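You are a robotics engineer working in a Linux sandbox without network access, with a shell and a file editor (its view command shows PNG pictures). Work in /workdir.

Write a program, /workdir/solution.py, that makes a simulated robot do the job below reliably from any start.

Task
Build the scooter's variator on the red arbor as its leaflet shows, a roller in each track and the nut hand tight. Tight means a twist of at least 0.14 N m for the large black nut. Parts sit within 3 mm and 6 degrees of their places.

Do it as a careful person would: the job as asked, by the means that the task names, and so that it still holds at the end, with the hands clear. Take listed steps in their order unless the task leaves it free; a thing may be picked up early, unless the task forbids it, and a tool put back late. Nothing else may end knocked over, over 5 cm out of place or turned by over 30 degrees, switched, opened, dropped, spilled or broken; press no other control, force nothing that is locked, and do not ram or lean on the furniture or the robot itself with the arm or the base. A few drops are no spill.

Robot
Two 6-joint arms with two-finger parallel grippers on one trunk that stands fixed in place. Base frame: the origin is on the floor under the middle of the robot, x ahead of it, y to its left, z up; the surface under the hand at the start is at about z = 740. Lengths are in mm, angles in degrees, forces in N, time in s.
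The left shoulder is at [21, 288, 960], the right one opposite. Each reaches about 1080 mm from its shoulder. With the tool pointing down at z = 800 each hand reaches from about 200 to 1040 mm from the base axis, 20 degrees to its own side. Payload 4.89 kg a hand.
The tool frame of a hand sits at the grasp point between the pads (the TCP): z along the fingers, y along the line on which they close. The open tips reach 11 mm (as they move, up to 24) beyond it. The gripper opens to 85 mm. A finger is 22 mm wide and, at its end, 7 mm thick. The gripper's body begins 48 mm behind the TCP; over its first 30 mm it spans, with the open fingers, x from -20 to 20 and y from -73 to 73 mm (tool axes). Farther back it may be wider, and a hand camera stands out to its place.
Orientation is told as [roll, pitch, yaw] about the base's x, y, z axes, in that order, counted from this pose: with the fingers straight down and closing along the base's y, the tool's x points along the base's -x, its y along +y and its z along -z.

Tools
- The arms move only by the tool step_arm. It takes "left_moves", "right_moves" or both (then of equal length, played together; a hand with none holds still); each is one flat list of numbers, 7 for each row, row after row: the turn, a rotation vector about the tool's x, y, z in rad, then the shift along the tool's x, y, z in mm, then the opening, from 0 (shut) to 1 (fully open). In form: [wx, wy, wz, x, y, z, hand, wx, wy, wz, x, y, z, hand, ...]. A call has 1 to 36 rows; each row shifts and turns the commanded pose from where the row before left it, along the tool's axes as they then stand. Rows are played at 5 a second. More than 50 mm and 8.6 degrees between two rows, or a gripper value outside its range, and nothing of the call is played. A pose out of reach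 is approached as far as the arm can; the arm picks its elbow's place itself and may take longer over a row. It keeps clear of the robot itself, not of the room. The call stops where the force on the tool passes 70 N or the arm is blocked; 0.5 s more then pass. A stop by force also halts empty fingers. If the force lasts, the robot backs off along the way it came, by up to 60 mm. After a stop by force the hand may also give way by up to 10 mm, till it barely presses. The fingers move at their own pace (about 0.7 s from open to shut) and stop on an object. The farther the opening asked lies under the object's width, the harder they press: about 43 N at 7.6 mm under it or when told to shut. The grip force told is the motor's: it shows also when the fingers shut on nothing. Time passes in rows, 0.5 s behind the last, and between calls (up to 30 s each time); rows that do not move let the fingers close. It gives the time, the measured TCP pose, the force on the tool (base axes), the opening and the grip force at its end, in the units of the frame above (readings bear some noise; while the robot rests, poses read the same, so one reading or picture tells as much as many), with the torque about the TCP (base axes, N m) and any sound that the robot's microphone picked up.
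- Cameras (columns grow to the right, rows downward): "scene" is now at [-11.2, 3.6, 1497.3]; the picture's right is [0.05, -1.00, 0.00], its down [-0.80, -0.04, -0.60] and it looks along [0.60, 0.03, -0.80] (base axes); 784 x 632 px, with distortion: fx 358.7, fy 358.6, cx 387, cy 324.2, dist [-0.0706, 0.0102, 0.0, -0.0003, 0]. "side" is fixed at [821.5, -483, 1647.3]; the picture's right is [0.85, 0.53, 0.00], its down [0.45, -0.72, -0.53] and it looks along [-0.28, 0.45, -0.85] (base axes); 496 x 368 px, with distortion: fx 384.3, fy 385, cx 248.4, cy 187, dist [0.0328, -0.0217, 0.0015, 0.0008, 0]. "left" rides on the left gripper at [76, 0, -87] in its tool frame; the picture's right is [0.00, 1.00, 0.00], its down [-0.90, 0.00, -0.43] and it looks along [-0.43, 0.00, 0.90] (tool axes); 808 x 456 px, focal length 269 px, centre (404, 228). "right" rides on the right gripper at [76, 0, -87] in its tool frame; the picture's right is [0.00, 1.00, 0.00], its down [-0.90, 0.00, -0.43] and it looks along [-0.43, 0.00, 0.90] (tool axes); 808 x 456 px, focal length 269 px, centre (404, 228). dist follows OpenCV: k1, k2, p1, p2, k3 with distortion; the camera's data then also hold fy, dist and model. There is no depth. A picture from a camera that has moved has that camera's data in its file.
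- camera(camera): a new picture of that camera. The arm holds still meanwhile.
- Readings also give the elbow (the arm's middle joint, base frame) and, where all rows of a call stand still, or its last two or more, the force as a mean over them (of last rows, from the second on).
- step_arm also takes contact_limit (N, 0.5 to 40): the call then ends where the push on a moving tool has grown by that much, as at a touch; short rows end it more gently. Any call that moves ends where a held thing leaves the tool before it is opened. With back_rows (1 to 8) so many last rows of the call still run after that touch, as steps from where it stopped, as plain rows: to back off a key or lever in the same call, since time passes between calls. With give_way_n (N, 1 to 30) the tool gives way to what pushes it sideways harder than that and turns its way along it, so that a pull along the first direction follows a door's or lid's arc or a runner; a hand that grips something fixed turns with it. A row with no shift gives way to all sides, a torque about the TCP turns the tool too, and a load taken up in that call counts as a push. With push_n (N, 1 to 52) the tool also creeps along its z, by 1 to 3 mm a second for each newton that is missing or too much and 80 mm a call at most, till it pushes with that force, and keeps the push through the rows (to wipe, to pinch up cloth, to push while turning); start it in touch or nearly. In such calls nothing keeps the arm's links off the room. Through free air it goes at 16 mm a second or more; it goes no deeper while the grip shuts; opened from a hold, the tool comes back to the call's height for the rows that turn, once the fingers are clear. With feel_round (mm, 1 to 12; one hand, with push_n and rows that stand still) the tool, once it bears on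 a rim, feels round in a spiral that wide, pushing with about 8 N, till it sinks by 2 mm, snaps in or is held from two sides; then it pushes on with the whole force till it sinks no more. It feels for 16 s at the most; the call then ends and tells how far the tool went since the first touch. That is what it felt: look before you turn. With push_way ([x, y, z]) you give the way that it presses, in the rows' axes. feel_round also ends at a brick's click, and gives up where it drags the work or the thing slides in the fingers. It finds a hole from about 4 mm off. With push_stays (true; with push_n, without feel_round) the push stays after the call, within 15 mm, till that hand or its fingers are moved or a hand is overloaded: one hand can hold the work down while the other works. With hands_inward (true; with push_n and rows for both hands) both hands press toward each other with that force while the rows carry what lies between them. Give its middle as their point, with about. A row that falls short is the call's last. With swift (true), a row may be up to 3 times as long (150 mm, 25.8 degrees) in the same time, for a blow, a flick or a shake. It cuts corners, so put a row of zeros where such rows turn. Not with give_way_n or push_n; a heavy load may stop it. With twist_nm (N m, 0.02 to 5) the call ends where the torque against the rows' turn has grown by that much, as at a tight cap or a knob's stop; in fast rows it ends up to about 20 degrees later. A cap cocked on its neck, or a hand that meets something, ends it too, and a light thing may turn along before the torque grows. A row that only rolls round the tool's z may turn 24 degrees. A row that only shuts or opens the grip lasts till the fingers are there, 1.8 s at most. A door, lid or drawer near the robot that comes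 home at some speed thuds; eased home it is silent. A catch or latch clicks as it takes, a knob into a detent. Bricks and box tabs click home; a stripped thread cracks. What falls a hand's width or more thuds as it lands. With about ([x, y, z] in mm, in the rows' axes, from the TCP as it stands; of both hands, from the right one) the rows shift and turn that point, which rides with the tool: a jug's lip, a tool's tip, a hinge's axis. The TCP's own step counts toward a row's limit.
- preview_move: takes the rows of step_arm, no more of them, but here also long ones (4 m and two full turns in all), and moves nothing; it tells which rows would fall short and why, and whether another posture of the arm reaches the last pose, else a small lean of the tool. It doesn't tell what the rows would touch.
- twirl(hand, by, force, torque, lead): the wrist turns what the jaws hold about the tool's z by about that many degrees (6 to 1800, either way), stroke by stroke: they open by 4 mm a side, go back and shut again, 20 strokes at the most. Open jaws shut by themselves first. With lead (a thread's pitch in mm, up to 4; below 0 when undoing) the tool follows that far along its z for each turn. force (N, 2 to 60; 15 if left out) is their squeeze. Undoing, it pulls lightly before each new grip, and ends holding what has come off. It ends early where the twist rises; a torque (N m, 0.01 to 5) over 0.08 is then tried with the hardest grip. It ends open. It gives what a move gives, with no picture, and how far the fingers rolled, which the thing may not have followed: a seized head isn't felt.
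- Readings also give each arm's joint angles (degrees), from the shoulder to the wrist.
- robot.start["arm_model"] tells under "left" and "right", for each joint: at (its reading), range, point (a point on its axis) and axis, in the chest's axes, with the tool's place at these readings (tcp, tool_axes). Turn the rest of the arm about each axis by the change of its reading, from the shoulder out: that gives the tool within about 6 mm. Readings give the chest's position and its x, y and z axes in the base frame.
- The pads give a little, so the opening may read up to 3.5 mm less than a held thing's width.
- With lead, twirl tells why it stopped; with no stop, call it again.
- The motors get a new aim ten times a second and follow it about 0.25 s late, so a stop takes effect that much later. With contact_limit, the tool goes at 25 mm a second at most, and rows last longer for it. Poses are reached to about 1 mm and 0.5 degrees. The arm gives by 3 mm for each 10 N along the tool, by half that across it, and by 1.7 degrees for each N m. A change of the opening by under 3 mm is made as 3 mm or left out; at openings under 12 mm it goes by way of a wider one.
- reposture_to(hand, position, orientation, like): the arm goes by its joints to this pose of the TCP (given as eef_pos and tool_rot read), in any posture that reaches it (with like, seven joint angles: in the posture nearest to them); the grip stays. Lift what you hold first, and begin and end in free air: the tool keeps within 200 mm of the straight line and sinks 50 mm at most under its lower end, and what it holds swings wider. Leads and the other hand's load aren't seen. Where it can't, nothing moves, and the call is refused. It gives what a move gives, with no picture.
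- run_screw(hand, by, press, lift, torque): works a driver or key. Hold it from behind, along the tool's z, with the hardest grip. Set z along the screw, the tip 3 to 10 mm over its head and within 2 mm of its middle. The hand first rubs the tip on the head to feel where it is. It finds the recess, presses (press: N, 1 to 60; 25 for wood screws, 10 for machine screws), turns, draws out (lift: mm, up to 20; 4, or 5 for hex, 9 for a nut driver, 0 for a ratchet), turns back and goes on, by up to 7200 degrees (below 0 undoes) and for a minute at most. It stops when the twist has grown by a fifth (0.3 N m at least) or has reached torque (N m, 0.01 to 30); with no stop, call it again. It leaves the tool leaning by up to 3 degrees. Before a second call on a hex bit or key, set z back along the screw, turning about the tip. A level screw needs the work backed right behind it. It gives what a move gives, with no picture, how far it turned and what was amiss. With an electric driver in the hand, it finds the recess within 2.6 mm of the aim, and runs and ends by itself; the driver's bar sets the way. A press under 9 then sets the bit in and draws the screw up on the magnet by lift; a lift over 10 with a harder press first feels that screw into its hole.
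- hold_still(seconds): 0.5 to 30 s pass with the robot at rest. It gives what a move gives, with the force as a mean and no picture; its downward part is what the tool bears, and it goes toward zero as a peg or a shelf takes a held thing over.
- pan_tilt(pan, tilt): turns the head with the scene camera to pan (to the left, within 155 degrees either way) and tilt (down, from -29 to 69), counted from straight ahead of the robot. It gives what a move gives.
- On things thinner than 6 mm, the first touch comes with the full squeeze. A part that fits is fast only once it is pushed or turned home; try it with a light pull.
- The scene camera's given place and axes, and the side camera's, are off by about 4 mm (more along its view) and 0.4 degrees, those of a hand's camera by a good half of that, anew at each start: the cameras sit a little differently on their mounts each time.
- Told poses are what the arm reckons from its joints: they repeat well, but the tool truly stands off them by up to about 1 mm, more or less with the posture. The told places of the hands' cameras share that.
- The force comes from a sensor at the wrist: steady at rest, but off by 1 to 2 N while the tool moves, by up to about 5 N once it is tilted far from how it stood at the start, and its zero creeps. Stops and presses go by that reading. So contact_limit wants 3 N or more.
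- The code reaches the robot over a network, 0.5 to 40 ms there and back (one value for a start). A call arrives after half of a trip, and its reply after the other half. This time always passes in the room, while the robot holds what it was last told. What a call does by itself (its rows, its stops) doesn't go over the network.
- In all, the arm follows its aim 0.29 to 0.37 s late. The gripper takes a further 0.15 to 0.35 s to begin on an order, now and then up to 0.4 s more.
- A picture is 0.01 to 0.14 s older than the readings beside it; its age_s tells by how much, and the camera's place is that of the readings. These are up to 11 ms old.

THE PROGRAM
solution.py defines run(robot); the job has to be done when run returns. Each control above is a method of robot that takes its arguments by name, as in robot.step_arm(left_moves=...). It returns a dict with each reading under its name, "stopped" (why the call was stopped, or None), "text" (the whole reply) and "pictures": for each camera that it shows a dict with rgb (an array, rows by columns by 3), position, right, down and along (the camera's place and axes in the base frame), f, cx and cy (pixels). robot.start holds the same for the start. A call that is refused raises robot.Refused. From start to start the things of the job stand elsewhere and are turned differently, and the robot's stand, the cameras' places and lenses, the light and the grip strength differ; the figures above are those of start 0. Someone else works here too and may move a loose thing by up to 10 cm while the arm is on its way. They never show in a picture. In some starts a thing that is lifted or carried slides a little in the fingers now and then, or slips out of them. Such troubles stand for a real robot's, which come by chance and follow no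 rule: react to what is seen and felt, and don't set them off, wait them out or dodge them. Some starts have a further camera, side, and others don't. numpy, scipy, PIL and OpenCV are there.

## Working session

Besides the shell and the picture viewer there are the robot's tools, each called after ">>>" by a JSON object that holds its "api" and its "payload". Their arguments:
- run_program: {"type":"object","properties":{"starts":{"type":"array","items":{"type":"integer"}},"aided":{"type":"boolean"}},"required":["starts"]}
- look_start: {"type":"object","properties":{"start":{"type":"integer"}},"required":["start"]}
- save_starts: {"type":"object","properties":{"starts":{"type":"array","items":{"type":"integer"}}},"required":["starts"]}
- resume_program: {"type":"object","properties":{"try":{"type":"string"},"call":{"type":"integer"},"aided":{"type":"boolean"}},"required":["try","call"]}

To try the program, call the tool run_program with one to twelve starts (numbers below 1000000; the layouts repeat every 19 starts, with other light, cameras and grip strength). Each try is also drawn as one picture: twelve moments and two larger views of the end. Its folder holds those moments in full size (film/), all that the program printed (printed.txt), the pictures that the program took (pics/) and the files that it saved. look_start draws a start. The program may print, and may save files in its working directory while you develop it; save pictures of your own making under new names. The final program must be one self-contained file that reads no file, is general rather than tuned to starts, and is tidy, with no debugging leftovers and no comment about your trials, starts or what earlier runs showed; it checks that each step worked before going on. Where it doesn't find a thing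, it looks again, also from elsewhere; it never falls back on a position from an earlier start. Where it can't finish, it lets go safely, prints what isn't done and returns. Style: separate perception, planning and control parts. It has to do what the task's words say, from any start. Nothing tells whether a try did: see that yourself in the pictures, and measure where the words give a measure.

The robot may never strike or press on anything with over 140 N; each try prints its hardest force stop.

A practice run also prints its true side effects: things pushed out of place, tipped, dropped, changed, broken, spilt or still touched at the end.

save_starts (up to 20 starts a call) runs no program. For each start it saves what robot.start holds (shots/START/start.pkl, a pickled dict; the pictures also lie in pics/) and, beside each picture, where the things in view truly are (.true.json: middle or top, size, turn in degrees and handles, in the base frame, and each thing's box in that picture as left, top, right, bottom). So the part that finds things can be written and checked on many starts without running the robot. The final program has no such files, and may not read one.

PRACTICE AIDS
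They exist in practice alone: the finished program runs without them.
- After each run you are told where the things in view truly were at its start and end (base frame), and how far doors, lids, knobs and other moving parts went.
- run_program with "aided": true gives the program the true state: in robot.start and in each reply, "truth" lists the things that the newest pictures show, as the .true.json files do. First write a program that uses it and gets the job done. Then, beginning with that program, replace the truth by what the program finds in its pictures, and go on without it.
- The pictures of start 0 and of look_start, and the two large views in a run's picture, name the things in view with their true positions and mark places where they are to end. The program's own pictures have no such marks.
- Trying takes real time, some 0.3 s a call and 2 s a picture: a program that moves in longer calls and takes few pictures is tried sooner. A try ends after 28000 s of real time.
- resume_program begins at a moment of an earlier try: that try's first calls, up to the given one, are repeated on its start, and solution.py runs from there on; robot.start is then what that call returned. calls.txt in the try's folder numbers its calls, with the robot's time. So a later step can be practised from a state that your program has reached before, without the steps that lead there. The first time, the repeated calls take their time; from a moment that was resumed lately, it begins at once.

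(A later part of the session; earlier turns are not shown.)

```bash
cd /workdir && cat src/d_survey.py
```

```text
# =============================================================================
# Perception: the table from high above
# =============================================================================

HUES = {ROLLER: (1.1, -0.48), SHIM: (-0.2, 0.1), WASHER: (0.05, -0.1),
        SLIDE: (0.33, -0.13), SLEEVE: (0.33, -0.13), NUT: (0.33, -0.13)}


def tint_of(view):
    """How much bluer, redder and lighter than the table top each pixel is; notes the table's hue."""
    red, green, blue = np.moveaxis(np.log(cv2.GaussianBlur(view.rgb, (0, 0), 0.7) + 8), -1, 0)
    tint = np.dstack([blue - red, red - green, green])
    near = (view.from_above(~view.hidden, TABLE) > 0.99) & (np.linalg.norm(MAP - view.place[:2], axis=-1) < 350)
    seen = view.from_above(tint, TABLE)[near]
    wood = np.percentile(seen, 25, axis=0)
    for _ in range(3):
        wood = np.median(seen[np.abs(seen[:, 0] - wood[0]) < 0.1], axis=0)
    view.wood_hue = float(wood[0])
    return (tint - wood).astype(np.float32)


def peaks(values, least, spacing):
    """The places of a map's local maxima, highest first."""
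    tops = (values >= widened(values, spacing)) & (values > least)
    found = []
    for place in MAP[tops][np.argsort(-values[tops])]:
        if all(apart(place, other) > spacing for other in found):
            found.append(place)
    return found


def footprint(things):
    return np.any([thing.relief > 0 for thing in things], axis=0)


def tall_bodies(thing):
    """Cylinders round the parts of a thing that hide the table behind them."""
    if thing.shape is ARBOR:
        cylinders = [(22, 10, 38), (12, 10, 147)]
    elif thing.shape in (FACE, CUP):
        cylinders = [(60, 0, thing.shape.height - 6)]
    else:
        cylinders = []
    return [np.vstack([circle(r, z, 8)[:, :3] for z in heights]) + thing.point(0, 0, 0) for r, *heights in cylinders]


@dataclass(eq=False)
class Spot:
    """A place that stands out in the survey: its hue, and how clearly it is a thing of its own."""
    place: np.ndarray
    hue: np.ndarray
    merit: float

    def hue_gap(self, shape):
        return float(np.linalg.norm(self.hue - HUES[shape]))


class Survey:
    """What pictures from high above tell: where the table is bare, and where things lie."""

    def __init__(self, views):
        self.views = views
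        self.tints = [tint_of(view) for view in views]
        self.bare = np.zeros(MAP_SIZE, bool)
        for view, tint in zip(views, self.tints):
            wood = (np.abs(tint) < [0.17, 0.12, 1.2]).all(axis=2) & ~view.hidden
            wood = cv2.morphologyEx(wood.astype(np.uint8), cv2.MORPH_OPEN, np.ones((13, 13), np.uint8))
            self.bare |= view.from_above(wood, TABLE + 5) > 0.99
        patches, _ = ndimage.label(self.bare)
        self.bare = patches == np.bincount(patches[self.bare]).argmax()
        outline = cv2.convexHull(np.argwhere(self.bare)[:, ::-1].astype(np.int32))
        self.table = cv2.fillConvexPoly(np.zeros(MAP_SIZE, np.uint8), outline, 1).astype(bool)
        self.bulk = cv2.GaussianBlur(depth_within(self.table & ~self.bare), (0, 0), 1.5)
        self.tint = self.mosaic()

    def mosaic(self, bodies=()):
        """The tints on the map, each cell from the nearest view in which no body hides it."""
        total, weights = 0.0, 1e-30
        for view, tint in zip(self.views, self.tints):
            seen = view.from_above(~(view.hidden | view.shadow(bodies)), TABLE + 10) > 0.99
            weight = seen * (1 + (np.linalg.norm(MAP - view.place[:2], axis=-1) / 380) ** 2) ** -14
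            total = total + weight[..., None] * view.from_above(tint, TABLE + 10)
            weights = weights + weight
        return (total / weights[..., None]).astype(np.float32)

    def views_of(self, place, count=4):
        point = np.array([place[0], place[1], TABLE])
        return sorted((v for v in self.views if v.shows(v.pixels(point))), key=lambda v: apart(v.place, place))[:count]

    def arbor(self):
        """The arbor, known by its red square, or None."""
        red = cv2.morphologyEx((self.tint[..., 1] > 0.22).astype(np.uint8), cv2.MORPH_CLOSE, np.ones((9, 9), np.uint8))
        fits = []
        for border in cv2.findContours(red, cv2.RETR_EXTERNAL, cv2.CHAIN_APPROX_SIMPLE)[0]:
            middle, sides, _ = cv2.minAreaRect(border)
            if 110 < CELL * min(sides) and CELL * max(sides) < 170:
                place = MAP_CORNER + CELL * np.array(middle[::-1])
                fits.append(located(ARBOR, self.views_of(place), place, TABLE, 14))
        return best_of(fits, 0.3)

    def board(self, arbor):
        """The roller board, which lies square to the arbor round the blue rollers, or None."""
        blue = cv2.GaussianBlur(self.tint[..., 0], (0, 0), 1.5) * (self.bulk < 15) * self.table
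        rollers = peaks(blue, 0.7, 12)
        if not rollers:
            return None
        place = np.median(rollers, axis=0) + 70 * heading(wrap(arbor.yaw, 90))[:2]
        rests = [Rest(turn("z", wrap(arbor.yaw, 90) - 10), BOARD.height / 2, 20)]
        return best_of([located(BOARD, self.views_of(place), place, TABLE, 80, rests)], 0.25)

    def large_parts(self, shapes, known):
        """Those of the large shapes that lie on the table, apart from the known things."""
        fits = []
        for place in peaks(self.bulk, 14, 30):
            size = self.bulk[cells(place)]
            if all(apart(place, thing.place) > 30 for thing in known):
                fits.append(best_of([located(shape, self.views_of(place), place, TABLE, 16, keep=2)
                                     for shape in shapes if 0.45 < size / shape.radius < 1.3], 0.28))
        found = [best_of([t for t in fits if t and t.shape is shape], 0) for shape in shapes]
        return [thing for thing in found if thing]

    def clutter(self, known):
        """A height map of what else stands on the table, such as the leaflets."""
        explained = depth_within(~footprint(known)) < 10
        depth = depth_within(self.table & ~self.bare & ~explained)
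        return (depth > 3) * (TABLE + np.minimum(4 * depth, 270))

    def small_spots(self, known):
        """The spots where something small stands out from what it lies on."""
        flats = [thing for thing in known if thing.shape in (ARBOR, BOARD, PLATE, GEAR) and thing.foot < TABLE + 20]
        tint = self.mosaic([body for thing in known for body in tall_bodies(thing)])
        contrast, ground = tint.copy(), np.zeros(MAP_SIZE, np.float32)
        for thing in flats:
            contrast[thing.relief > 0] -= np.median(tint[thing.relief > 0], axis=0)
            ground = np.maximum(ground, thing.relief)
        contrast = np.clip(contrast * [80, 130, 40] + 128, 0, 255).astype(np.uint8)
        oddness = np.linalg.norm(contrast - cv2.medianBlur(contrast, 25).astype(np.float32), axis=-1) / 8
        clutter = self.clutter(known)
        bulky = depth_within(clutter < TABLE + 100) < 30
        even = ((widened(ground, 4) + widened(-ground, 4) < 3) & (depth_within(self.table) > 10) & ~bulky)
        even = even.astype(np.float32)
        oddness = (cv2.GaussianBlur(np.minimum(oddness, 4) * even, (0, 0), 2.5)
                   / np.maximum(cv2.GaussianBlur(even, (0, 0), 2.5), 0.7))
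        hue = cv2.GaussianBlur(tint, (0, 0), 2)[..., :2]
        crowding = cv2.GaussianBlur((clutter > 0).astype(np.float32), (0, 0), 12)
        return [Spot(place, hue[cells(place)], oddness[cells(place)] - 4 * crowding[cells(place)])
                for place in peaks(oddness, 1.0, 10)
                if all(apart(place, thing.place) > 14 for thing in known if thing.shape is not BOARD)]


# =============================================================================
# Perception: a close look at a part
# =============================================================================

def has_its_hue(thing, views):
    low, high = {ROLLER: (0.65, 9), SHIM: (-9, 0.2), WASHER: (-9, 0.4)}.get(thing.shape, (0.0, 0.8))
    return low < hue_of(thing, views) < high


def recognised(shapes, views, near, levels, covers, radius=12, former=None):
    """The one of the shapes that lies near a place on one of the levels, or as it formerly did; or None."""
    fits = [located(shape, views, near, level, radius, covers=covers) for shape, level in product(shapes, levels)]
    if former and not any(t.support > 0.55 for t in fits):
        fits.append(tumbled(former, views, 6, 15, 18, covers))
    thing = best_of([t for t in fits if has_its_hue(t, views)], 0.25)
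    if thing is None:
        return None
    leaning = refined(thing, views, [2.5, 2.5, 2.5, 8, 8, 0 if thing.shape.round else 8], thing.axes, covers,
                      reaches=(4, 3, 2, 1.5, 1.5))
    return best_of([leaning if leaning.support > thing.support + 0.06 else thing], 0.46)


def in_fingers(thing, view, twist):
    """Where a thing has come to be between fingers that have closed on it, twisted against its flats."""
    frame = tool_axes(view.pose)
    thing = thing.moved(np.array([*frame[:, 1] * -thing.seen_from(view.pose).place[1], 0, 0, twist]))
    span = 16 if thing.shape in (CUP, PLATE) else 0
    return sought(thing, [view], np.outer(np.arange(-1.5, 1.6, 0.5), frame[:, 0]), spins(span),
                  [0.8, 0.8, 0.15, 0.2, 0.2, span / 5])


def still_in_fingers(thing, view, first_view):
    """Where a carried thing is now: as it was, unless the picture has changed so as to show that it has slid."""
    frame = tool_axes(view.pose)
    steady = refined(thing, [view], [0.3, 0.3, 0.3, 0.1, 0.1, 0.1], frame, reaches=(1.5, 1.5))
    sinks = np.outer(np.arange(-9, 1.1, 0.5), frame[2])
    shifts = (sinks[:, None] + np.outer(np.arange(-2, 2.1, 0.5), [1, 0, 0])).reshape(-1, 3)
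    swing = 0 if thing.shape.round and abs(thing.axes[:, 2] @ frame[:, 1]) > 0.9 else 24
    slid = sought(thing, [view], shifts, spins(swing, [0, 1, 0], 3), [1, 0.5, 1.5, 0.1, swing / 6, 0.1], frame)
    at_first = [rated(t.seen_from(view.pose).carried_to(first_view.pose), [first_view]).support for t in (slid, steady)]
    return slid if slid.support - steady.support > 0.12 + max(at_first[0] - at_first[1], 0) else steady


def read_stack(stack, shape, views, side):
    """Notes which seats of a kind of part are taken; gives the parts that are at a seat but not in it."""
    arbor = stack.arbors[side]
    if shape in (ROLLER, SLIDE):
        carrier = CUP if shape is ROLLER else PLATE
        stack.parts[carrier] = [sought(stack.parts[carrier][0], views, shift_grid(2.5, 0.5), spins(60),
                                       [0.7, 0.7, 0.3, 0.2, 0.2, 3], covers=[arbor, *stack.parts[shape]], keep=6)]
    stack.parts[shape], astray = [], []
    for seat in stack.seats(shape, side):
        if shape is ROLLER:
            along = np.outer(np.arange(-4, 10, 0.6), heading(seat.yaw) + 0.3 * UP)
            thing = sought(seat, views, (along[:, None] + shift_grid(1.2, 0.6)).reshape(-1, 3), spins(6, step=3),
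                           [1.5, 1.5, 1.5, 2, 0, 3], turn("z", seat.yaw), [arbor, *stack.parts[CUP]])
        elif shape is SLIDE:
            thing = sought(seat, views, shift_grid(2.4, 0.6), spins(0), [1.5, 1.5, 1.5, 3, 3, 3],
                           covers=[arbor, *stack.parts[PLATE]])
        else:
            heights = np.arange(-2, ARBOR.height - LEAFLET[shape].foot + 2, 0.7)
            turns = spins(shape.rests[0].period / 2, step=2)
            thing = sought(seat, views, shift_grid(1.2, 0.6, heights), turns, [1, 1, 1, 2, 2, 3], covers=[arbor], keep=6)
        if thing.support > 0.42 and has_its_hue(thing, views):
            seated = abs(thing.place[2] - seat.place[2]) < 2.5 and thing.lean < 8
            (stack.parts[shape] if seated else astray).append(thing)
    return astray


def bluest_point(points, views):
    """That one of the points which lies deepest within blue patches, in all views but one."""
    shares = []
    for view in views:
        blue = ndimage.binary_fill_holes(cv2.GaussianBlur(view.hues, (0, 0), 1) > 0.75).astype(np.float32)
        shares.append(ndimage.map_coordinates(cv2.GaussianBlur(blue, (0, 0), 7), view.pixels(points).T[::-1], order=1))
    return points[np.sort(shares, axis=0)[1:].sum(axis=0).argmax()]


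def stray_on_stack(stack, shape, views, side):
    """A small part that has fallen on the stack and lies anywhere on it, or None."""
    base = stack.arbors[side].point(0, 0, 0)
    covers = [thing for thing in stack.things if thing.shape not in (FACE, SHIM, SLEEVE)]
    levels = [thing.foot + top for flat, top in ((PLATE, 2.5), (GEAR, 10)) for thing in stack.parts[flat]]
    fits = [recognised([shape], views, base, levels, covers, radius=46)] if levels else []
    if shape is ROLLER:
        points = base + shift_grid(50, 2, np.arange(90, 116, 2))
        for roller in stack.parts[ROLLER]:
            points = points[np.linalg.norm(points - roller.place, axis=1) > 15]
        fits = [tumbled(Thing(ROLLER, bluest_point(points, views)), views, 7, 90, 0, covers)]
    elif shape is SLIDE:
        fits += [tumbled(replace(seat, place=seat.place + 7 * UP), views, 10, 60, 36, covers)
                 for seat in stack.free_seats(SLIDE, side)]
    return best_of([t for t in fits if t and has_its_hue(t, views)], 0.44)
```

```bash
cd /workdir && cat src/e_plan.py src/f_hand.py
```

```text
# =============================================================================
# Planning: the leaflet, and how each part is held and put in
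# =============================================================================

def spiral(*radii):
    return [(*(r * heading(a))[:2], 0) for r in radii for a in (0, 180, 90, 270, 45, 225, 135, 315)]


ANY_YAW = tuple(range(0, 360, 10))
BY_SIXTHS = tuple(range(0, 360, 60))
SIDEWAYS = [(0, y * s, 0) for y in (1.2, 2.4) for s in (1, -1)]
ROUND_RIB = [(x, y, 0) for x, y in ((-1, 0), (1, 0), (0, 1), (0, -1), (-1, 1.3), (-1, -1.3), (1, 1), (1, -1))]
NOTCH_SEARCH = spiral(1.2) + [(0, 0, a) for a in (5, -5, 10, -10)] + spiral(2.4)


@dataclass(frozen=True)
class Step:
    """One picture of the leaflet."""
    count: int            # how many of the part go on
    foot: float           # the height of its seat over the table
    tips: float           # how far over its foot the finger tips hold it
    width: float          # its width there
    yaws: tuple           # the hand's yaws against the part's that give this hold
    enough: float         # how far short of its depth it may be let go
    nudges: list          # where to try when it catches: along the seat's x and y, and in yaw
    drop: float = 0.0     # how far over its seat it is let go
    squeeze: float = 8.0
    leeway: float = 1.0   # how much higher the tips may hold it


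LEAFLET = {
    FACE: Step(1, 36.0, 28.0, 29.5, ANY_YAW, 12, spiral(1.2, 2.4)),
    SHIM: Step(1, 70.0, -2.5, 29.8, ANY_YAW, 12, spiral(1.2, 2.4), drop=3, squeeze=5.5, leeway=4.5),
    SLEEVE: Step(1, 72.0, 12.0, 22.6, ANY_YAW, 12, spiral(1.2, 2.4), leeway=4),
    CUP: Step(1, 71.4, 23.2, 35.6, BY_SIXTHS, 8, spiral(1.2, 2.4)),
    ROLLER: Step(6, 82.0, 9.5, 14.0, (0, 180), 1.6, SIDEWAYS, drop=3),
    PLATE: Step(1, 101.2, 4.5, 26.3, ANY_YAW, 2.5, NOTCH_SEARCH),
    SLIDE: Step(3, 96.2, 9.5, 19.0, (0, 180), 2.5, ROUND_RIB),
    GEAR: Step(1, 112.6, 2.5, 55.5, ANY_YAW, 6, spiral(1.2, 2.4)),
    WASHER: Step(1, 122.6, -2.0, 26.2, ANY_YAW, 8, spiral(1.2, 2.4), drop=3, squeeze=5.5, leeway=4.5),
    NUT: Step(1, 125.7, 3.0, 19.0, BY_SIXTHS, 4, spiral(1.0, 2.0), drop=8.6, leeway=2),
}
LARGE = (FACE, CUP, PLATE, GEAR)
TUMBLING = (SLEEVE, ROLLER, SLIDE, NUT)
THREAD_PITCH, HAND_TIGHT = 1.75, 0.28


class Stack:
    """The arbor, as each hand has measured it, and the parts that are on it."""

    def __init__(self, arbors):
        self.arbors = arbors
        self.parts = {shape: [] for shape in LEAFLET}

    @property
    def arbor(self):
        return self.arbors["left"]

    @property
    def things(self):
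        return [self.arbor, *(thing for things in self.parts.values() for thing in things)]

    def seats(self, shape, side):
        """All places of a kind of part, taken or not."""
        base, rest = self.arbors[side].point(0, 0, 0), shape.rests[0]
        z = base[2] + LEAFLET[shape].foot + rest.height
        if shape in (ROLLER, SLIDE):
            carrier, radius, angles = (CUP, 30.5, TRACKS) if shape is ROLLER else (PLATE, 43.1, RIBS)
            carrier = self.parts[carrier][0]
            return [Thing(shape, np.array([*(carrier.place + radius * heading(carrier.yaw + a))[:2], z]),
                          turn("z", carrier.yaw + a) @ rest.axes) for a in angles]
        yaw = self.parts[CUP][0].yaw if shape is PLATE else self.arbor.yaw + 180
        return [Thing(shape, np.array([*base[:2], z]), turn("z", yaw))]

    def free_seats(self, shape, side):
        return [seat for seat in self.seats(shape, side)
                if all(apart(seat.place, thing.place) > 10 for thing in self.parts[shape])]


# =============================================================================
# Planning: reach and clearance
# =============================================================================

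class Arm:
    """Where an arm's wrist lies for poses of its tool, and how well it reaches them."""

    def __init__(self, start, side):
        model, chest = start["arm_model"][side], np.array(start["chest axes"])
        points = np.array([*model["point"], model["tcp"]]) @ chest + start["chest position"]
        axes = np.array(model["axis"]) @ chest
        wrist = points[6] + axes[6] * ((points[5] - points[6]) @ axes[6])
        self.side, self.outward = side, 1 if side == "left" else -1
        self.pivot = points[0]
        self.span = sum(np.linalg.norm(np.cross(points[b] - points[a], axes[1])) for a, b in ((1, 3), (3, 4)))
        self.offset = (wrist - self.pivot) @ axes[1]
        self.link = abs((wrist - points[4]) @ axes[5])
        self.hand = np.linalg.norm(wrist - points[7])

    def posture(self, poses):
        """For each pose: the three joints of the wrist, the arm's bearing and the hand's twist against it."""
        axes = tool_axes(poses)
        wrist = poses[:, :3] - self.hand * axes[..., 2]
        away = (wrist - self.pivot)[:, :2]
        facing = bearing(away) - np.degrees(np.arcsin(np.clip(self.offset / np.linalg.norm(away, axis=1), -1, 1)))
        across = heading(facing + 90)
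        ahead = unit(np.cross(axes[..., 2], across))
        twist = np.degrees(np.arctan2(-(axes[..., 0] * np.cross(ahead, axes[..., 2])).sum(axis=1),
                                      -(axes[..., 0] * ahead).sum(axis=1)))
        bend = wrist - self.link * ahead
        return np.stack([wrist, bend, bend - self.offset * across], axis=1), facing, twist

    def unwound(self, poses):
        """The poses, each with that count of its yaw which the wrist can turn to."""
        poses = np.array(poses, float)
        _, facing, twist = self.posture(poses)
        poses[:, 3] = facing + twist + wrap(poses[:, 3] - facing - twist)
        return poses

    def strain(self, poses):
        """A cost for each pose, endless if it is out of reach or too far on the other arm's side."""
        joints, _, twist = self.posture(poses)
        stretch = np.linalg.norm(joints[:, 2] - self.pivot, axis=1)
        crossing = np.maximum(-self.outward * poses[:, 1], -self.outward * joints[:, 0, 1])
        within = (np.abs(twist) < 164) & (stretch > 200) & (stretch < self.span - 12) & (crossing < 270)
        return np.where(within, (twist / 130) ** 2 + np.maximum(crossing, 0) / 150, np.inf)


@lru_cache
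def hand_points(*widths):
    """Points on the finger pads, and on the rest of the hand with its camera, in the tool frame."""
    def filled(box, step):
        return box_corners(*(np.linspace(a, b, int(abs(b - a) / step) + 2) for a, b in box))

    boxes = [gripper_boxes(width) for width in widths]
    pads = [filled(box, 7) for b in boxes for box in (b[0], b[3])]
    rest = [filled(box, 16) for b in boxes for box in (b[1], b[2], b[4], b[5])]
    rest += [filled(((22, 97), (-15, 15), (-115, -83)), 16), filled(((-22, 22), (-45, 45), (-100, -48)), 22)]
    rest += [circle(38, z, 14)[:, :3] for z in (-100, -135, -170, -205)]
    return np.vstack(pads), np.vstack(rest)


class Terrain:
    """Height maps of the table: one of the known things, and one with all else that may stand there."""

    def __init__(self, things, clutter):
        self.known = np.max([np.full(MAP_SIZE, TABLE, np.float32), *(thing.relief for thing in things)], axis=0)
        self.all = np.maximum(self.known, clutter).astype(np.float32)
        self.maps = {}

    def lack(self, poses, points, margin, wary):
        """How far each pose must rise for its points (in the base frame) to keep a margin to the sides."""
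        if (margin, wary) not in self.maps:
            self.maps[margin, wary] = widened(self.all if wary else self.known, margin)
        if points.ndim == 2:
            points = poses[:, None, :3] + points @ np.swapaxes(tool_axes(poses), 1, 2)
        return (self.maps[margin, wary][cells(points)] - points[..., 2]).max(axis=1)

    def wrist_lack(self, arm, poses, wary):
        return self.lack(poses, arm.posture(poses)[0] - 62 * UP, 56, wary)

    def headroom_lack(self, arm, poses, width, load=None):
        """How far each pose must rise to pass well clear of everything, with its load."""
        points = np.vstack([*hand_points(round(width)), *([] if load is None else [load.edges[::3]])])
        lack = np.maximum(self.lack(poses, points, 12, True) + 14, self.wrist_lack(arm, poses, True))
        return np.minimum(lack, TABLE + 300 - poses[:, 2])

    def crowding(self, arm, poses, opening, width):
        """A cost for gripping at each pose, endless if the hand would touch a known thing."""
        pads, rest = hand_points(round(opening), round(width))
        touches = ((self.lack(poses, pads, 2, False) > 0) | (self.lack(poses, rest, 4, False) > -2)
                   | (self.wrist_lack(arm, poses, False) > 0))
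        cost = (1.5 * (self.lack(poses, pads, 4, False) > 0) + 0.7 * (self.lack(poses, pads, 8, False) > 0)
                + 1.0 * (self.lack(poses, rest, 12, False) > 0))
        for lack in (self.lack(poses, pads, 4, True), self.lack(poses, rest, 8, True), self.wrist_lack(arm, poses, True)):
            cost = cost + np.maximum(lack, 0) / 12
        return np.where(touches, np.inf, cost)

    def levels(self, place):
        """The heights on which something near a place may rest."""
        heights = np.sort(self.known[np.linalg.norm(MAP - place[:2], axis=-1) < 9])
        groups = np.split(heights, np.flatnonzero(np.diff(heights) > 1.8) + 1)
        return [float(np.median(g)) for g in groups if len(g) > 0.15 * len(heights)]

    def in_sight(self, eyes, point, from_distance):
        """Whether each eye sees a point, leaving aside what is close to that point."""
        rays = unit(eyes - point)
        samples = point + rays[:, None] * np.arange(from_distance, 130, 3.0)[:, None]
        return (self.known[cells(samples)] < samples[..., 2]).all(axis=1)


def straight(start, goal, step):
    """The poses of a straight move, one for each row."""
    way = goal - start
    count = int(max(1, np.ceil(np.linalg.norm(way[:3]) / step), np.ceil(np.abs(way[3:]).sum() / 8)))
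    return [start + way * (k + 1) / count for k in range(count)]


def route(arm, terrain, start, goal, width, load):
    """A way that rises, passes over whatever lies between, and comes down on the goal."""
    step = 42 if load is None else 30
    fine = np.array([start, *straight(start, goal, 8)])
    lack = terrain.headroom_lack(arm, fine, width, load)
    if apart(start, goal) > 30:
        lack = np.maximum(lack, TABLE + 80 - fine[:, 2])
    needed = fine[:, 2] + np.maximum(lack, 0)
    along = np.linspace(0, max(apart(start, goal), 1), len(fine))
    fine[:, 2] = (needed - 0.8 * np.maximum(np.abs(along[:, None] - along) - step, 0)).max(axis=1)
    way = [start]
    for k, pose in enumerate(fine):
        if k in (0, len(fine) - 1) or len(straight(way[-1], fine[k + 1], step)) > 1:
            way += straight(way[-1], pose, step)
    return way[1:] + straight(way[-1], goal, step)


def viewpoints(arm, terrain, point, now, count=2):
    """Poses from which the hand camera sees a point closely, from different sides."""
    poses = arm.unwound([make_pose(point + 58 * UP, yaw) for yaw in range(0, 360, 15)])
    rise = np.maximum(terrain.headroom_lack(arm, poses, 85), 0)
    poses[:, 2] += rise
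    eyes = poses[:, :3] + tool_axes(poses) @ [76, 0, -87]
    cost = rise / 25 + 0.5 * arm.strain(poses) + 6 * ~terrain.in_sight(eyes, point, 14)
    chosen = []
    for _ in range(count):
        best = np.argmin(cost + np.abs(poses[:, 3] - (chosen[-1] if chosen else now)[3]) / 300)
        if np.isfinite(cost[best]):
            chosen.append(poses[best])
            cost = cost + 8 * (np.abs(wrap(poses[:, 3] - poses[best, 3])) < 88)
    return chosen


# =============================================================================
# Planning: grasps
# =============================================================================

@dataclass
class Grasp:
    """A way to take a thing."""
    thing: Thing
    side: str
    pose: np.ndarray
    width: float
    opening: float
    cost: float
    flip: float = 0.0     # the turn that it gets if it is only put elsewhere
    press: float = 0.0    # how much deeper the hand then aims, to keep its tips on what a thin ring lies on


def with_tips_at(point, width, yaw, pitch=0.0):
    pose = make_pose(point, yaw, pitch)
    return shifted(pose, -tool_axes(pose)[:, 2] * tip_reach(width))


def poses_for(arm, hold, seat, period):
    """The poses that bring a held thing to a seat, turned by any multiple of a period (0: anyhow)."""
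    turns = Rotation.from_euler("z", np.arange(0, 360, max(period, 10))[:, None], degrees=True).as_matrix()
    axes = turns @ seat.axes @ hold.axes.T
    angles = Rotation.from_matrix(axes @ TOOL_DOWN).as_euler("ZYX", degrees=True)
    return arm.unwound(np.hstack([seat.place - axes @ hold.place, angles]))


def seat_pose(arm, hold, seats):
    """The easiest pose that brings a held part to one of the seats, and that seat; or None."""
    period = 0 if hold.shape in (GEAR, NUT) else hold.shape.rests[0].period
    options = [(cost, pose, seat) for seat in seats for poses in [poses_for(arm, hold, seat, period)]
               for cost, pose in zip(arm.strain(poses), poses) if np.isfinite(cost)]
    return min(options, key=lambda o: o[0])[1:] if options else None


def mounting_grasps(thing, arms, terrain):
    """The grasps with which a part can go straight on the arbor, best first."""
    step, grasps = LEAFLET[thing.shape], []
    if thing.lean > (7 if thing.shape in TUMBLING else 35):
        return grasps
    frame, thin = thing.axes @ thing.shape.rests[0].axes.T, step.tips < 0
    tcp = thing.place + frame[:, 2] * (step.tips - thing.shape.rests[0].height + tip_reach(step.width))
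    angles = Rotation.from_matrix([frame @ turn("z", yaw) for yaw in step.yaws]).as_euler("ZYX", degrees=True)
    for arm, (slack, cost) in product(arms, ((10 if thing.shape is CUP or thin else 14, 0), (8, 1.2))):
        poses = arm.unwound([make_pose(tcp, *a) for a in angles])
        pads = hand_points(round(step.width + slack), round(step.width))[0]
        rise = np.clip(terrain.lack(poses, pads, 2, False) + 0.3, 0, step.leeway)
        poses[:, 2] += rise
        costs = cost + rise / 2 + arm.strain(poses) + terrain.crowding(arm, poses, step.width + slack, step.width)
        grasps += [Grasp(thing, arm.side, pose, step.width, step.width + slack, c, press=thin * r)
                   for pose, c, r in zip(poses, costs, rise) if np.isfinite(c)]
    return sorted(grasps, key=lambda g: g.cost)


def flipped(thing, yaw, flip):
    return thing.moved(np.array([0, 0, 0, 0, flip, 0]), turn("z", yaw))


def moving_grasps(thing, arms, terrain):
    """The grasps with which a small part can be put elsewhere, and on the way set upright; best first."""
    grasps = []
    round_about_upright = thing.shape.rests[0].period != 360 and abs(thing.axes[2, 2]) > 0.9
    yaws = BY_SIXTHS if thing.shape is NUT and round_about_upright else \
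        range(0, 360, 20) if round_about_upright else (0, 90, 180, 270)
    for yaw in thing.yaw + np.array(yaws):
        width = float(np.ptp(thing.edges @ heading(yaw + 90)))
        options = [(pitch, 0, abs(pitch) / 25 + 12 * (thing.lean > 45)) for pitch in (0, -20, 20, -35, 35, 50)]
        if thing.lean > 45:
            options += [(pitch, flip, 0 if flipped(thing, yaw, flip).lean < 30 else 6)
                        for pitch, flip in ((-35, 90), (55, -90)) if flipped(thing, yaw, flip).lean < thing.lean - 45]
        askew = abs(np.sin(2 * np.arccos(np.clip(thing.axes[:, 2] @ heading(yaw + 90), -1, 1))))
        holds = [(pitch, flip, cost + 6 * askew + (3 - deep) / 2 + abs(aside) / 2 + 0.1 * abs(aside - 1), deep, aside)
                 for (pitch, flip, cost), deep, aside in product(options, (3, 1, -1), (0, -2, 2, -5, 5))]
        poses = np.array([with_tips_at(thing.place + tool_axes(make_pose(thing.place, yaw, pitch)) @ [aside, 0, deep],
                                       width, yaw, pitch) for pitch, _, _, deep, aside in holds])
        fit = [sets_down(thing, pose, flip, width) for pose, (_, flip, *_) in zip(poses, holds)]
        for arm, (slack, more) in product(arms, ((14, 0), (8, 1.2))):
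            poses = arm.unwound(poses)
            costs = more + arm.strain(poses) + terrain.crowding(arm, shifted_down(poses), width + slack, width)
            grasps += [Grasp(thing, arm.side, pose, width, width + slack, c + hold[2], hold[1])
                       for pose, c, hold, ok in zip(poses, costs, holds, fit) if ok and np.isfinite(c)]
    return sorted(grasps, key=lambda g: g.cost)


def shifted_down(poses, by=0.8):
    return poses - [0, 0, by, 0, 0, 0]


def sets_down(thing, pose, flip, width):
    """Whether the thing, once flipped, reaches lower than the fingers that hold it."""
    after = make_pose(pose[:3], pose[3], pose[4] + flip)
    pads = hand_points(round(width))[0] @ tool_axes(after)[2] + after[2]
    return pads.min() > thing.seen_from(pose).carried_to(after).foot + 0.8


def table_pose(arm, terrain, places, hold, attitude, width):
    """The easiest pose that sets a held thing on the table at one of the places, in a given attitude."""
    options = []
    for rank, place in enumerate(places):
        seat = replace(attitude, place=np.array([*place, TABLE + attitude.place[2] - attitude.foot]))
        poses = poses_for(arm, hold, seat, 0)
        costs = 0.3 * rank + arm.strain(poses) + terrain.crowding(arm, shifted_down(poses, -4), width + 14, width)
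        options += [(cost, pose) for cost, pose in zip(costs, poses) if np.isfinite(cost)]
    return min(options, key=lambda o: o[0])[1] if options else None


def free_places(survey, things, near):
    """Places on the bare table with room round them, away from the arbor; the best first."""
    room = depth_within(survey.bare & ~footprint(things))
    arbor = next(thing for thing in things if thing.shape is ARBOR)
    fair = (np.linalg.norm(MAP - arbor.place[:2], axis=-1) > 150) & (MAP[..., 0] < 850) & (np.abs(MAP[..., 1]) < 480)
    merit = 200 + np.minimum(room, 75) - np.linalg.norm(MAP - near[:2], axis=-1) / 8
    merit = (merit * (fair & (room > 35))).astype(np.float32)
    places = []
    while len(places) < 8 and merit.max() > 0:
        places.append(MAP[np.unravel_index(merit.argmax(), MAP_SIZE)])
        merit[np.linalg.norm(MAP - places[-1], axis=-1) < 70] = 0
    return places


# =============================================================================
# Control: one hand
# =============================================================================

TOUCHED, SLIPPED, TWIST_REACHED = "as much as was asked", "left the tool", "torque asked for"


class Setback(Exception):
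    """Something did not go as planned; a fresh look and another try may mend it."""


class GiveUp(Exception):
    """The job cannot be finished."""


class Hand:
    """Moves one hand, keeps track of its commanded pose and of what it holds."""

    def __init__(self, robot, side):
        self.robot, self.side, self.reply = robot, side, robot.start
        self.arm = Arm(robot.start, side)
        self.aim = np.zeros(6)
        self.aim = self.pose
        self.opening = self.width
        self.mount, self.wood_hue = np.zeros(6), 0.0
        self.hold, self.held_width, self.first_view = None, 0.0, None

    @property
    def width(self):
        return self.reply[self.side + "_grip_width"]

    @property
    def pose(self):
        roll, pitch, yaw = self.reply[self.side + "_tool_rot"]
        return make_pose(self.reply[self.side + "_eef_pos"], self.aim[3] + wrap(yaw - self.aim[3]), pitch, roll)

    @property
    def held(self):
        return self.hold.carried_to(self.pose)

    @property
    def grips(self):
        """Whether the fingers press on something as wide as what they are to hold."""
        return self.reply[self.side + "_grip_force"] > 4 and abs(self.width - self.held_width) < 3.5

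    def play(self, way, **options):
        """Sends the poses of a way as rows; gives the reason if the call was stopped."""
        rows = []
        for a, b in zip([self.aim, *way], way):
            axes = tool_axes(a)
            rows += [*Rotation.from_matrix(axes.T @ tool_axes(b)).as_rotvec(), *((b - a)[:3] @ axes),
                     min(self.opening / 85, 1.0)]
        self.reply = self.robot.step_arm(**{self.side + "_moves": [float(v) for v in rows]}, **options)
        stop = self.reply["stopped"] or ""
        self.aim = way[-1]
        if stop:
            self.aim = at_height(self.aim, self.pose[2]) if TOUCHED in stop else self.arm.unwound([self.pose])[0]
        return stop

    def follow(self, way, **options):
        """Goes along a way in free air, or up to a touch if one is asked for; makes sure of its load."""
        for first in range(0, len(way), 36):
            stop = self.play(way[first:first + 36], **options)
            miss, play = self.pose - self.aim, np.array([0.9, 0.9, 0.9, 0.45, 0.45, 0.45])
            if not options:
                self.aim = self.aim + miss - np.clip(miss, -play, play)
            if self.hold and (SLIPPED in stop or not self.grips):
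                name = self.hold.shape.name
                self.play([self.aim] * 3)
                self.hold = self.hold if self.grips else None
                raise Setback(f"the {name} has slipped")
            if TOUCHED in stop:
                return
            if stop or np.abs(miss).max() > 8:
                raise Setback(f"the {self.side} arm did not get there")

    def move(self, goal, step=30):
        self.follow(straight(self.aim, goal, step))

    def rise(self, by):
        self.move(shifted(self.aim, by * UP), 15)

    def line_up(self, goal):
        """Moves to a pose and takes out what the finger tips then stand off to the side."""
        self.move(goal)
        for _ in range(2):
            miss = (self.pose[:3] - goal[:3] + 22 * (tool_axes(self.pose) - tool_axes(goal))[:, 2]) * [1, 1, 0]
            if np.abs(miss).max() < 0.55:
                return
            self.aim = shifted(goal, miss)
            self.move(goal)

    def feel_down(self, z, step=3.0, limit=4.5):
        """Sinks to a height or till it touches; tells by how much it fell short."""
        if self.aim[2] > z:
            self.follow(straight(self.aim, at_height(self.aim, z), step), contact_limit=limit)
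        return self.pose[2] - z

    def set_fingers(self, opening):
        self.opening = max(opening, 0.0)
        self.play([self.aim] * 3)

    def pinch(self, width, squeeze, press):
        """Closes the fingers on a thing of a known width, aiming deeper by press; tells whether they hold it."""
        self.held_width = width
        if press:
            self.play([shifted(self.aim, -press * UP)])
        self.set_fingers(width - squeeze)
        held = self.grips
        self.held_width = self.width
        return held

    def let_go(self, slack):
        self.hold = None
        self.set_fingers(self.held_width + slack)

    def look(self):
        self.play([self.aim])
        picture = self.robot.camera(camera=self.side)["pictures"][self.side]
        return View(picture, self.pose, self.width, self.mount, self.wood_hue)

    def twirl(self, by, **options):
        """Turns what lies between the fingers; gives the reason if it stopped early."""
        self.hold = None
        self.reply = self.robot.twirl(hand=self.side, by=by, **options)
        self.aim, self.opening = self.arm.unwound([self.pose])[0], self.width
        return self.reply["stopped"] or ""
```

```bash
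cd /workdir && cat src/g_job.py
```

```text
# =============================================================================
# Control: the job
# =============================================================================

SURVEY_HEIGHT = TABLE + 300
SURVEY_ROWS = {"left": (150, 380), "right": (-100, -320)}
ARBOR_ROOM = 125


class Job:
    """Finds the parts and puts them on the arbor, checking each step."""

    def __init__(self, robot):
        self.hands = {side: Hand(robot, side) for side in SIDES}
        self.hand = self.hands["right"]
        self.survey = self.stack = self.board = None
        self.clutter = np.zeros(MAP_SIZE, np.float32)
        self.surveys = 0
        self.loose = []            # the parts that lie about
        self.dead_ends = []        # places where a close look found nothing
        self.blocked = []          # grasps that met something or did not hold
        self.last_place = None     # where a missing part was last
        self.unchecked = False     # whether the stack may have changed since it was last looked at
        self.tight = False

    # ---- what is known

    @property
    def things(self):
        return [*self.stack.things, self.board, *self.loose]

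    def terrain(self, without=None):
        return Terrain([thing for thing in self.things if thing and thing is not without], self.clutter)

    def missing(self, shapes=LEAFLET):
        return [shape for shape in shapes
                if sum(thing.shape is shape for thing in self.loose + self.stack.things) < LEAFLET[shape].count]

    # ---- getting about

    def travel(self, goal, opening=None, without=None):
        hand = self.hand
        width = max(hand.width, opening or 0)
        way = route(hand.arm, self.terrain(without), hand.aim, goal, width, hand.hold)
        if opening is not None and hand.aim[2] < way[0][2] - 1:
            hand.follow(way[:1])
            way = way[1:]
        hand.opening = hand.opening if opening is None else opening
        hand.follow(way)

    def park(self):
        hand = self.hand
        rest = make_pose([430, 520 * hand.arm.outward, TABLE + 360])
        if apart(hand.aim, rest) > 5:
            if self.stack:
                self.travel(rest)
            else:
                hand.move(at_height(hand.aim, max(hand.aim[2], SURVEY_HEIGHT)))
                hand.move(rest, 42)

    def use(self, side):
        """Makes a hand the working one, with the other out of its way."""
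        if side != self.hand.side:
            self.park()
            self.hand = self.hands[side]
        return self.hand

    def look_round(self, point, count=2, without=None):
        """Close pictures of a point from several sides, by the hand that is nearer."""
        if self.hand.arm.outward * point[1] < -130:
            self.use("left" if point[1] > 0 else "right")
        views = []
        for pose in viewpoints(self.hand.arm, self.terrain(), point, self.hand.aim, count):
            self.travel(pose, opening=85)
            views.append(self.hand.look())
        return views

    # ---- finding things

    def survey_table(self):
        """Pictures of the whole table from high above, each time from somewhat other places."""
        dx, dy, yaw = [(0, 0, 0), (-70, 60, 20), (-35, -70, -20), (-100, 0, 0)][self.surveys % 4]
        views = []
        for side in sorted(SIDES, key=lambda s: s != self.hand.side):
            hand, own = self.use(side), []
            for k, y in enumerate(SURVEY_ROWS[side][::-1]):
                for x in (480, 660, 840)[::1 - 2 * k]:
                    pose = make_pose([x + dx, y + dy, SURVEY_HEIGHT], yaw)
                    if self.stack and not own:
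                        self.travel(pose, opening=85)
                    hand.opening = 85
                    hand.move(pose, 42)
                    own.append(hand.look())
            if not self.stack:
                hand.mount = mount_from_pads(own[:3])
                for view in own:
                    view.remount(hand.mount)
            views.append((hand, own))
        self.survey = Survey([view for _, own in views for view in own])
        self.surveys += 1
        for hand, own in views:
            hand.wood_hue = float(np.median([view.wood_hue for view in own]))

    def find_fixtures(self):
        """Finds the arbor and the roller board, and measures the arbor and the camera of each hand."""
        for _ in range(4):
            self.survey_table()
            arbor = self.survey.arbor()
            self.board = arbor and self.survey.board(arbor)
            if self.board:
                break
        else:
            raise GiveUp("the arbor or the roller board was not found")
        self.stack = Stack({side: arbor for side in SIDES})
        self.last_place = arbor.place
        self.add_large_parts()
        for side in sorted(SIDES, key=lambda s: s != self.hand.side):
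            hand, views = self.use(side), []
            for yaw in (-110, 0, 110):
                self.travel(hand.arm.unwound([make_pose(arbor.point(0, 0, ARBOR.height + 26), yaw)])[0], opening=85)
                views.append(hand.look())
            rough = located(ARBOR, views, arbor.place, TABLE, 8)
            hand.mount, self.stack.arbors[side] = mount_and_arbor(views, hand.mount, rough)
        if apart(*(arbor.place for arbor in self.stack.arbors.values())) > 3:
            raise GiveUp("the two hands do not agree on where the arbor is")

    def add_large_parts(self):
        self.loose += self.survey.large_parts(self.missing(LARGE), self.things)
        self.clutter = self.survey.clutter(self.things)

    def examine(self, place, shapes, without=None):
        """Looks closely at a place for one of the shapes."""
        levels = self.terrain(without).levels(place)
        views = self.look_round(np.array([place[0], place[1], max(levels) + 8]))
        covers = [thing for thing in self.things
                  if thing is not without and thing.shape is not BOARD and apart(thing.place, place) < 130]
        return recognised(shapes, views, place, levels, covers, former=without) if views else None

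    def add_small_parts(self):
        """Looks at the survey's spots, the most promising first, till no small part is missing."""
        pegs = [self.board.point(*peg) for peg in PEGS]
        spots = [spot for spot in self.survey.small_spots(self.things) if all(apart(spot.place, p) > 20 for p in pegs)]
        spots += [Spot(peg[:2], np.array(HUES[WASHER]), 4.0) for peg in pegs]
        vain = 0
        while vain < 8:
            wanted = self.missing(HUES)
            spots = [spot for spot in spots if any(spot.hue_gap(shape) < 0.7 for shape in wanted)
                     and all(apart(spot.place, thing.place) > 14 for thing in self.loose)]
            if not spots:
                break
            spot = max(spots, key=lambda s: (
                s.merit - 2.5 * min(s.hue_gap(shape) for shape in wanted) - apart(s.place, self.last_place) / 500
                - apart(s.place, self.hand.aim) / 1000 - 1.5 * sum(apart(s.place, p) < 10 for p in self.dead_ends)))
            spots.remove(spot)
            on_peg = any(apart(spot.place, peg) < 1 for peg in pegs)
            shapes = (SHIM, WASHER) if on_peg else [shape for shape in HUES if spot.hue_gap(shape) < 0.7]
            thing = self.examine(spot.place, shapes)
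            if thing and thing.shape in wanted and all(apart(thing.place, t.place) > 10 for t in self.loose):
                self.loose.append(thing)
            else:
                self.dead_ends.append(spot.place)
                vain += 1
        self.clutter = self.survey.clutter(self.things)

    def search(self):
        self.survey_table()
        self.add_large_parts()
        self.add_small_parts()

    def inspected(self, thing):
        """Measures a loose part anew."""
        found = self.examine(thing.place, [thing.shape], without=thing)
        self.loose.remove(thing)
        if found is None:
            self.last_place = thing.place
            raise Setback(f"the {thing.shape.name} is not where it was")
        self.loose.append(found.plain())
        return self.loose[-1]

    # ---- taking and putting down

    def untried(self, grasps):
        """The grasps unlike any that has failed, those of the working hand being preferred."""
        def fresh(g):
            return all(apart(g.pose, b.pose) > 6 or np.abs(wrap(g.pose[3:] - b.pose[3:])).max() > 15 for b in self.blocked)
        return sorted(filter(fresh, grasps), key=lambda g: g.cost + 0.7 * (g.side != self.hand.side))

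    def pick(self, grasp):
        hand, thing = self.use(grasp.side), grasp.thing
        self.travel(shifted(grasp.pose, 42 * UP), opening=grasp.opening)
        covers = [t for t in self.things if t is not thing and t.shape is not BOARD and apart(t.place, thing.place) < 130]
        now = refined(thing, [hand.look()], [0.7, 0.7, 0.1, 0.1, 0.1, 1], covers=covers, reaches=(2, 1.5))
        if now.support < 0.3:
            self.blocked.append(grasp)
            raise Setback(f"the {thing.shape.name} is not to be seen under the hand")
        goal = shifted(grasp.pose, now.place - thing.place)
        hand.line_up(at_height(goal, hand.aim[2]))
        short = hand.feel_down(goal[2])
        if short > 2.5 or not hand.pinch(grasp.width, LEAFLET[thing.shape].squeeze, grasp.press):
            hand.set_fingers(grasp.opening)
            hand.rise(40)
            self.blocked.append(grasp)
            raise Setback(f"the fingers did not get hold of the {thing.shape.name}")
        view = hand.first_view = hand.look()
        hand.hold = in_fingers(replace(now, axes=thing.axes), view, view.pose[3] - goal[3]).seen_from(view.pose)
        self.loose.remove(thing)
        self.last_place = thing.place
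        hand.rise(thing.shape.height if thing.foot > TABLE + 30 else 20)

    def check_hold(self):
        """Looks at the carried part; tells how far it has slid in the fingers."""
        hand = self.hand
        view, before = hand.look(), hand.hold
        hand.hold = still_in_fingers(hand.held, view, hand.first_view).seen_from(view.pose)
        swing = Rotation.from_matrix(hand.hold.axes @ before.axes.T).magnitude()
        return float(np.linalg.norm(hand.hold.place - before.place)), np.degrees(swing)

    def put_down(self, flip=0.0):
        """Sets the held part on a free place of the table."""
        hand = self.hand
        attitude = flipped(hand.held, hand.pose[3], flip)
        places = free_places(self.survey, self.things, hand.aim)
        for way_up in (attitude.settled(), attitude):
            goal = table_pose(hand.arm, self.terrain(), places, hand.hold, way_up, hand.held_width)
            if goal is not None:
                break
        else:
            raise GiveUp(f"there is no room to put the {hand.hold.shape.name} down")
        self.last_place = goal
        self.travel(shifted(goal, 22 * UP))
        hand.feel_down(goal[2] - 3, step=2.0, limit=3.5)
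        self.loose.append(hand.held)
        hand.let_go(14)
        hand.rise(35)
        return self.loose[-1]

    def move_aside(self, thing):
        """Brings a small part, just measured, to a free place and, if it can, upright."""
        arms = [hand.arm for hand in self.hands.values()]
        grasps = self.untried(moving_grasps(thing, arms, self.terrain(thing)))
        if not grasps:
            self.blocked.clear()
            raise Setback(f"there is no way to take the {thing.shape.name}")
        self.pick(grasps[0])
        return self.put_down(grasps[0].flip)

    def small_parts_near(self, place, within, without=None):
        near = [t for t in self.loose if t.shape not in LARGE and t is not without and apart(t.place, place) < within]
        return sorted(near, key=lambda t: apart(t.place, place))

    def clear_arbor(self):
        """Takes away the small parts that the pulley face would cover or put out of reach."""
        while near := [t for t in self.small_parts_near(self.stack.arbor.place, ARBOR_ROOM)
                       if t.shape in (SLIDE, SLEEVE, NUT) or apart(t.place, self.stack.arbor.place) < 90]:
            self.move_aside(self.inspected(near[-1]))

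    def take(self, shape):
        """Picks up a part so that it can go on the arbor, first making room or setting it upright."""
        for _ in range(3):
            if any(thing.shape is shape for thing in self.loose):
                break
            self.search()
        else:
            raise GiveUp(f"no {shape.name} was found")
        thing = min((t for t in self.loose if t.shape is shape), key=lambda t: apart(t.place, self.stack.arbor.place))
        arms = {side: hand.arm for side, hand in self.hands.items()}
        for _ in range(6):
            thing = self.inspected(thing)
            on_top = self.small_parts_near(thing.place, shape.radius) if shape in LARGE else []
            grasp = next((g for g in self.untried(mounting_grasps(thing, arms.values(), self.terrain(thing)))
                          if seat_pose(arms[g.side], thing.seen_from(g.pose), self.stack.free_seats(shape, g.side))), None)
            if on_top:
                self.move_aside(self.inspected(on_top[0]))
            elif grasp and (grasp.cost < 6 or shape not in TUMBLING):
                return self.pick(grasp)
            elif shape not in TUMBLING:
                self.blocked.clear()
                raise Setback(f"there is no way to take the {shape.name}")
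            else:
                thing = self.move_aside(thing)
        raise Setback(f"the {shape.name} could not be set ready")

    # ---- building

    def over_seat(self):
        """The held part's seat, the pose at which it is let go, and the one from which it is lowered."""
        hand = self.hand
        shape, tip = hand.hold.shape, self.stack.arbors[hand.side].point(0, 0, ARBOR.height)
        found = seat_pose(hand.arm, hand.hold, self.stack.free_seats(shape, hand.side))
        if found is None:
            raise Setback(f"the {shape.name} cannot be brought to its seat as it is held")
        goal, seat = found
        above = 24 if shape in (ROLLER, SLIDE) else tip[2] + 8 - seat.foot
        return seat, at_height(goal, max(goal[2] + LEAFLET[shape].drop, tip[2] - 46)), shifted(goal, above * UP)

    def lower_in(self, seat, goal):
        """Feels the held part down to its depth, trying round about wherever it catches."""
        hand = self.hand
        step, centre, least, nudges = LEAFLET[seat.shape], goal, np.inf, []
        gentle = seat.shape in (ROLLER, SLIDE, PLATE, NUT)
        while (short := hand.feel_down(goal[2], step=2.0 if gentle else 3.5)) > step.enough:
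            if short < least - 4:
                centre, least, nudges = hand.aim, short, list(step.nudges)
            if not nudges:
                raise Setback(f"the {seat.shape.name} does not go in")
            x, y, yaw = nudges.pop(0)
            hand.rise(4)
            aside = shifted(at_height(centre, hand.aim[2]), turn("z", seat.yaw) @ [x, y, 0])
            hand.line_up(aside + [0, 0, 0, yaw, 0, 0])

    def screw_nut_on(self):
        for _ in range(4):
            if TWIST_REACHED in self.hand.twirl(900, force=20, torque=HAND_TIGHT, lead=THREAD_PITCH):
                self.tight = True
                return

    def put_in(self):
        """Brings the held part to its seat and lets it go there."""
        hand = self.hand
        shape, self.unchecked = hand.hold.shape, True
        self.last_place = self.stack.arbor.place
        self.travel(self.over_seat()[2])
        slid, swung = self.check_hold()
        if slid > 4 or swung > 6:
            raise Setback(f"the {shape.name} has slid in the fingers")
        seat, goal, above = self.over_seat()
        hand.line_up(above)
        try:
            self.lower_in(seat, goal)
            if shape is NUT:
                self.screw_nut_on()
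            else:
                hand.let_go(5.5 if shape is ROLLER else 8 if shape is SLIDE else 11)
        finally:
            hand.move(at_height(hand.aim, above[2] + 5), 12)

    def check_stack(self, shape):
        """Looks which seats of a kind of part are taken; if a part is amiss, it looks again from all sides."""
        middle = self.stack.arbor.point(0, 0, LEAFLET[shape].foot + 10)
        elsewhere = [t for t in self.loose if t.shape is not shape or t.foot < TABLE + 45]
        for count in (2, 4):
            views = self.look_round(middle, count)
            astray = read_stack(self.stack, shape, views, self.hand.side)
            self.loose = list(elsewhere)
            if sum(t.shape is shape for t in self.things) == LEAFLET[shape].count and not astray:
                break
        else:
            stray = best_of([t for t in (*astray, stray_on_stack(self.stack, shape, views, self.hand.side)) if t], 0)
            if stray and self.missing([shape]):
                self.loose.append(stray)
        self.unchecked = False

    def do_step(self, shape):
        """Puts all parts of one kind on the arbor; after a setback it looks again and goes on from there."""
        setbacks = 0
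        while True:
            try:
                if self.hand.hold:
                    self.put_down()
                if self.unchecked:
                    self.check_stack(shape)
                if len(self.stack.parts[shape]) == LEAFLET[shape].count:
                    return
                if shape is FACE:
                    self.clear_arbor()
                self.take(shape)
                self.put_in()
            except Setback as why:
                setbacks += 1
                if setbacks > 7 + LEAFLET[shape].count:
                    raise GiveUp(str(why)) from why

    def build(self):
        self.park()
        self.hand = self.hands["left"]
        self.find_fixtures()
        self.add_small_parts()
        if self.missing():
            self.search()
        for shape in LEAFLET:
            self.do_step(shape)

    def finish(self):
        """Puts down what is still held, and takes the hands away."""
        for action in (lambda: self.hand.hold and self.put_down(), self.park):
            try:
                action()
            except (Setback, GiveUp) as why:
                print("While clearing up:", why)

    def undone(self):
        left = [shape.name for shape, step in LEAFLET.items()
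                if not self.stack or len(self.stack.parts[shape]) < step.count]
        return left + ([] if self.tight else ["tightening the nut"])


def run(robot):
    job = Job(robot)
    try:
        job.build()
    except (GiveUp, Setback, robot.Refused) as why:
        print("Stopped:", why)
    job.finish()
    print("Not done: " + ", ".join(job.undone()) if job.undone() else "The variator is built and its nut is hand tight.")
```

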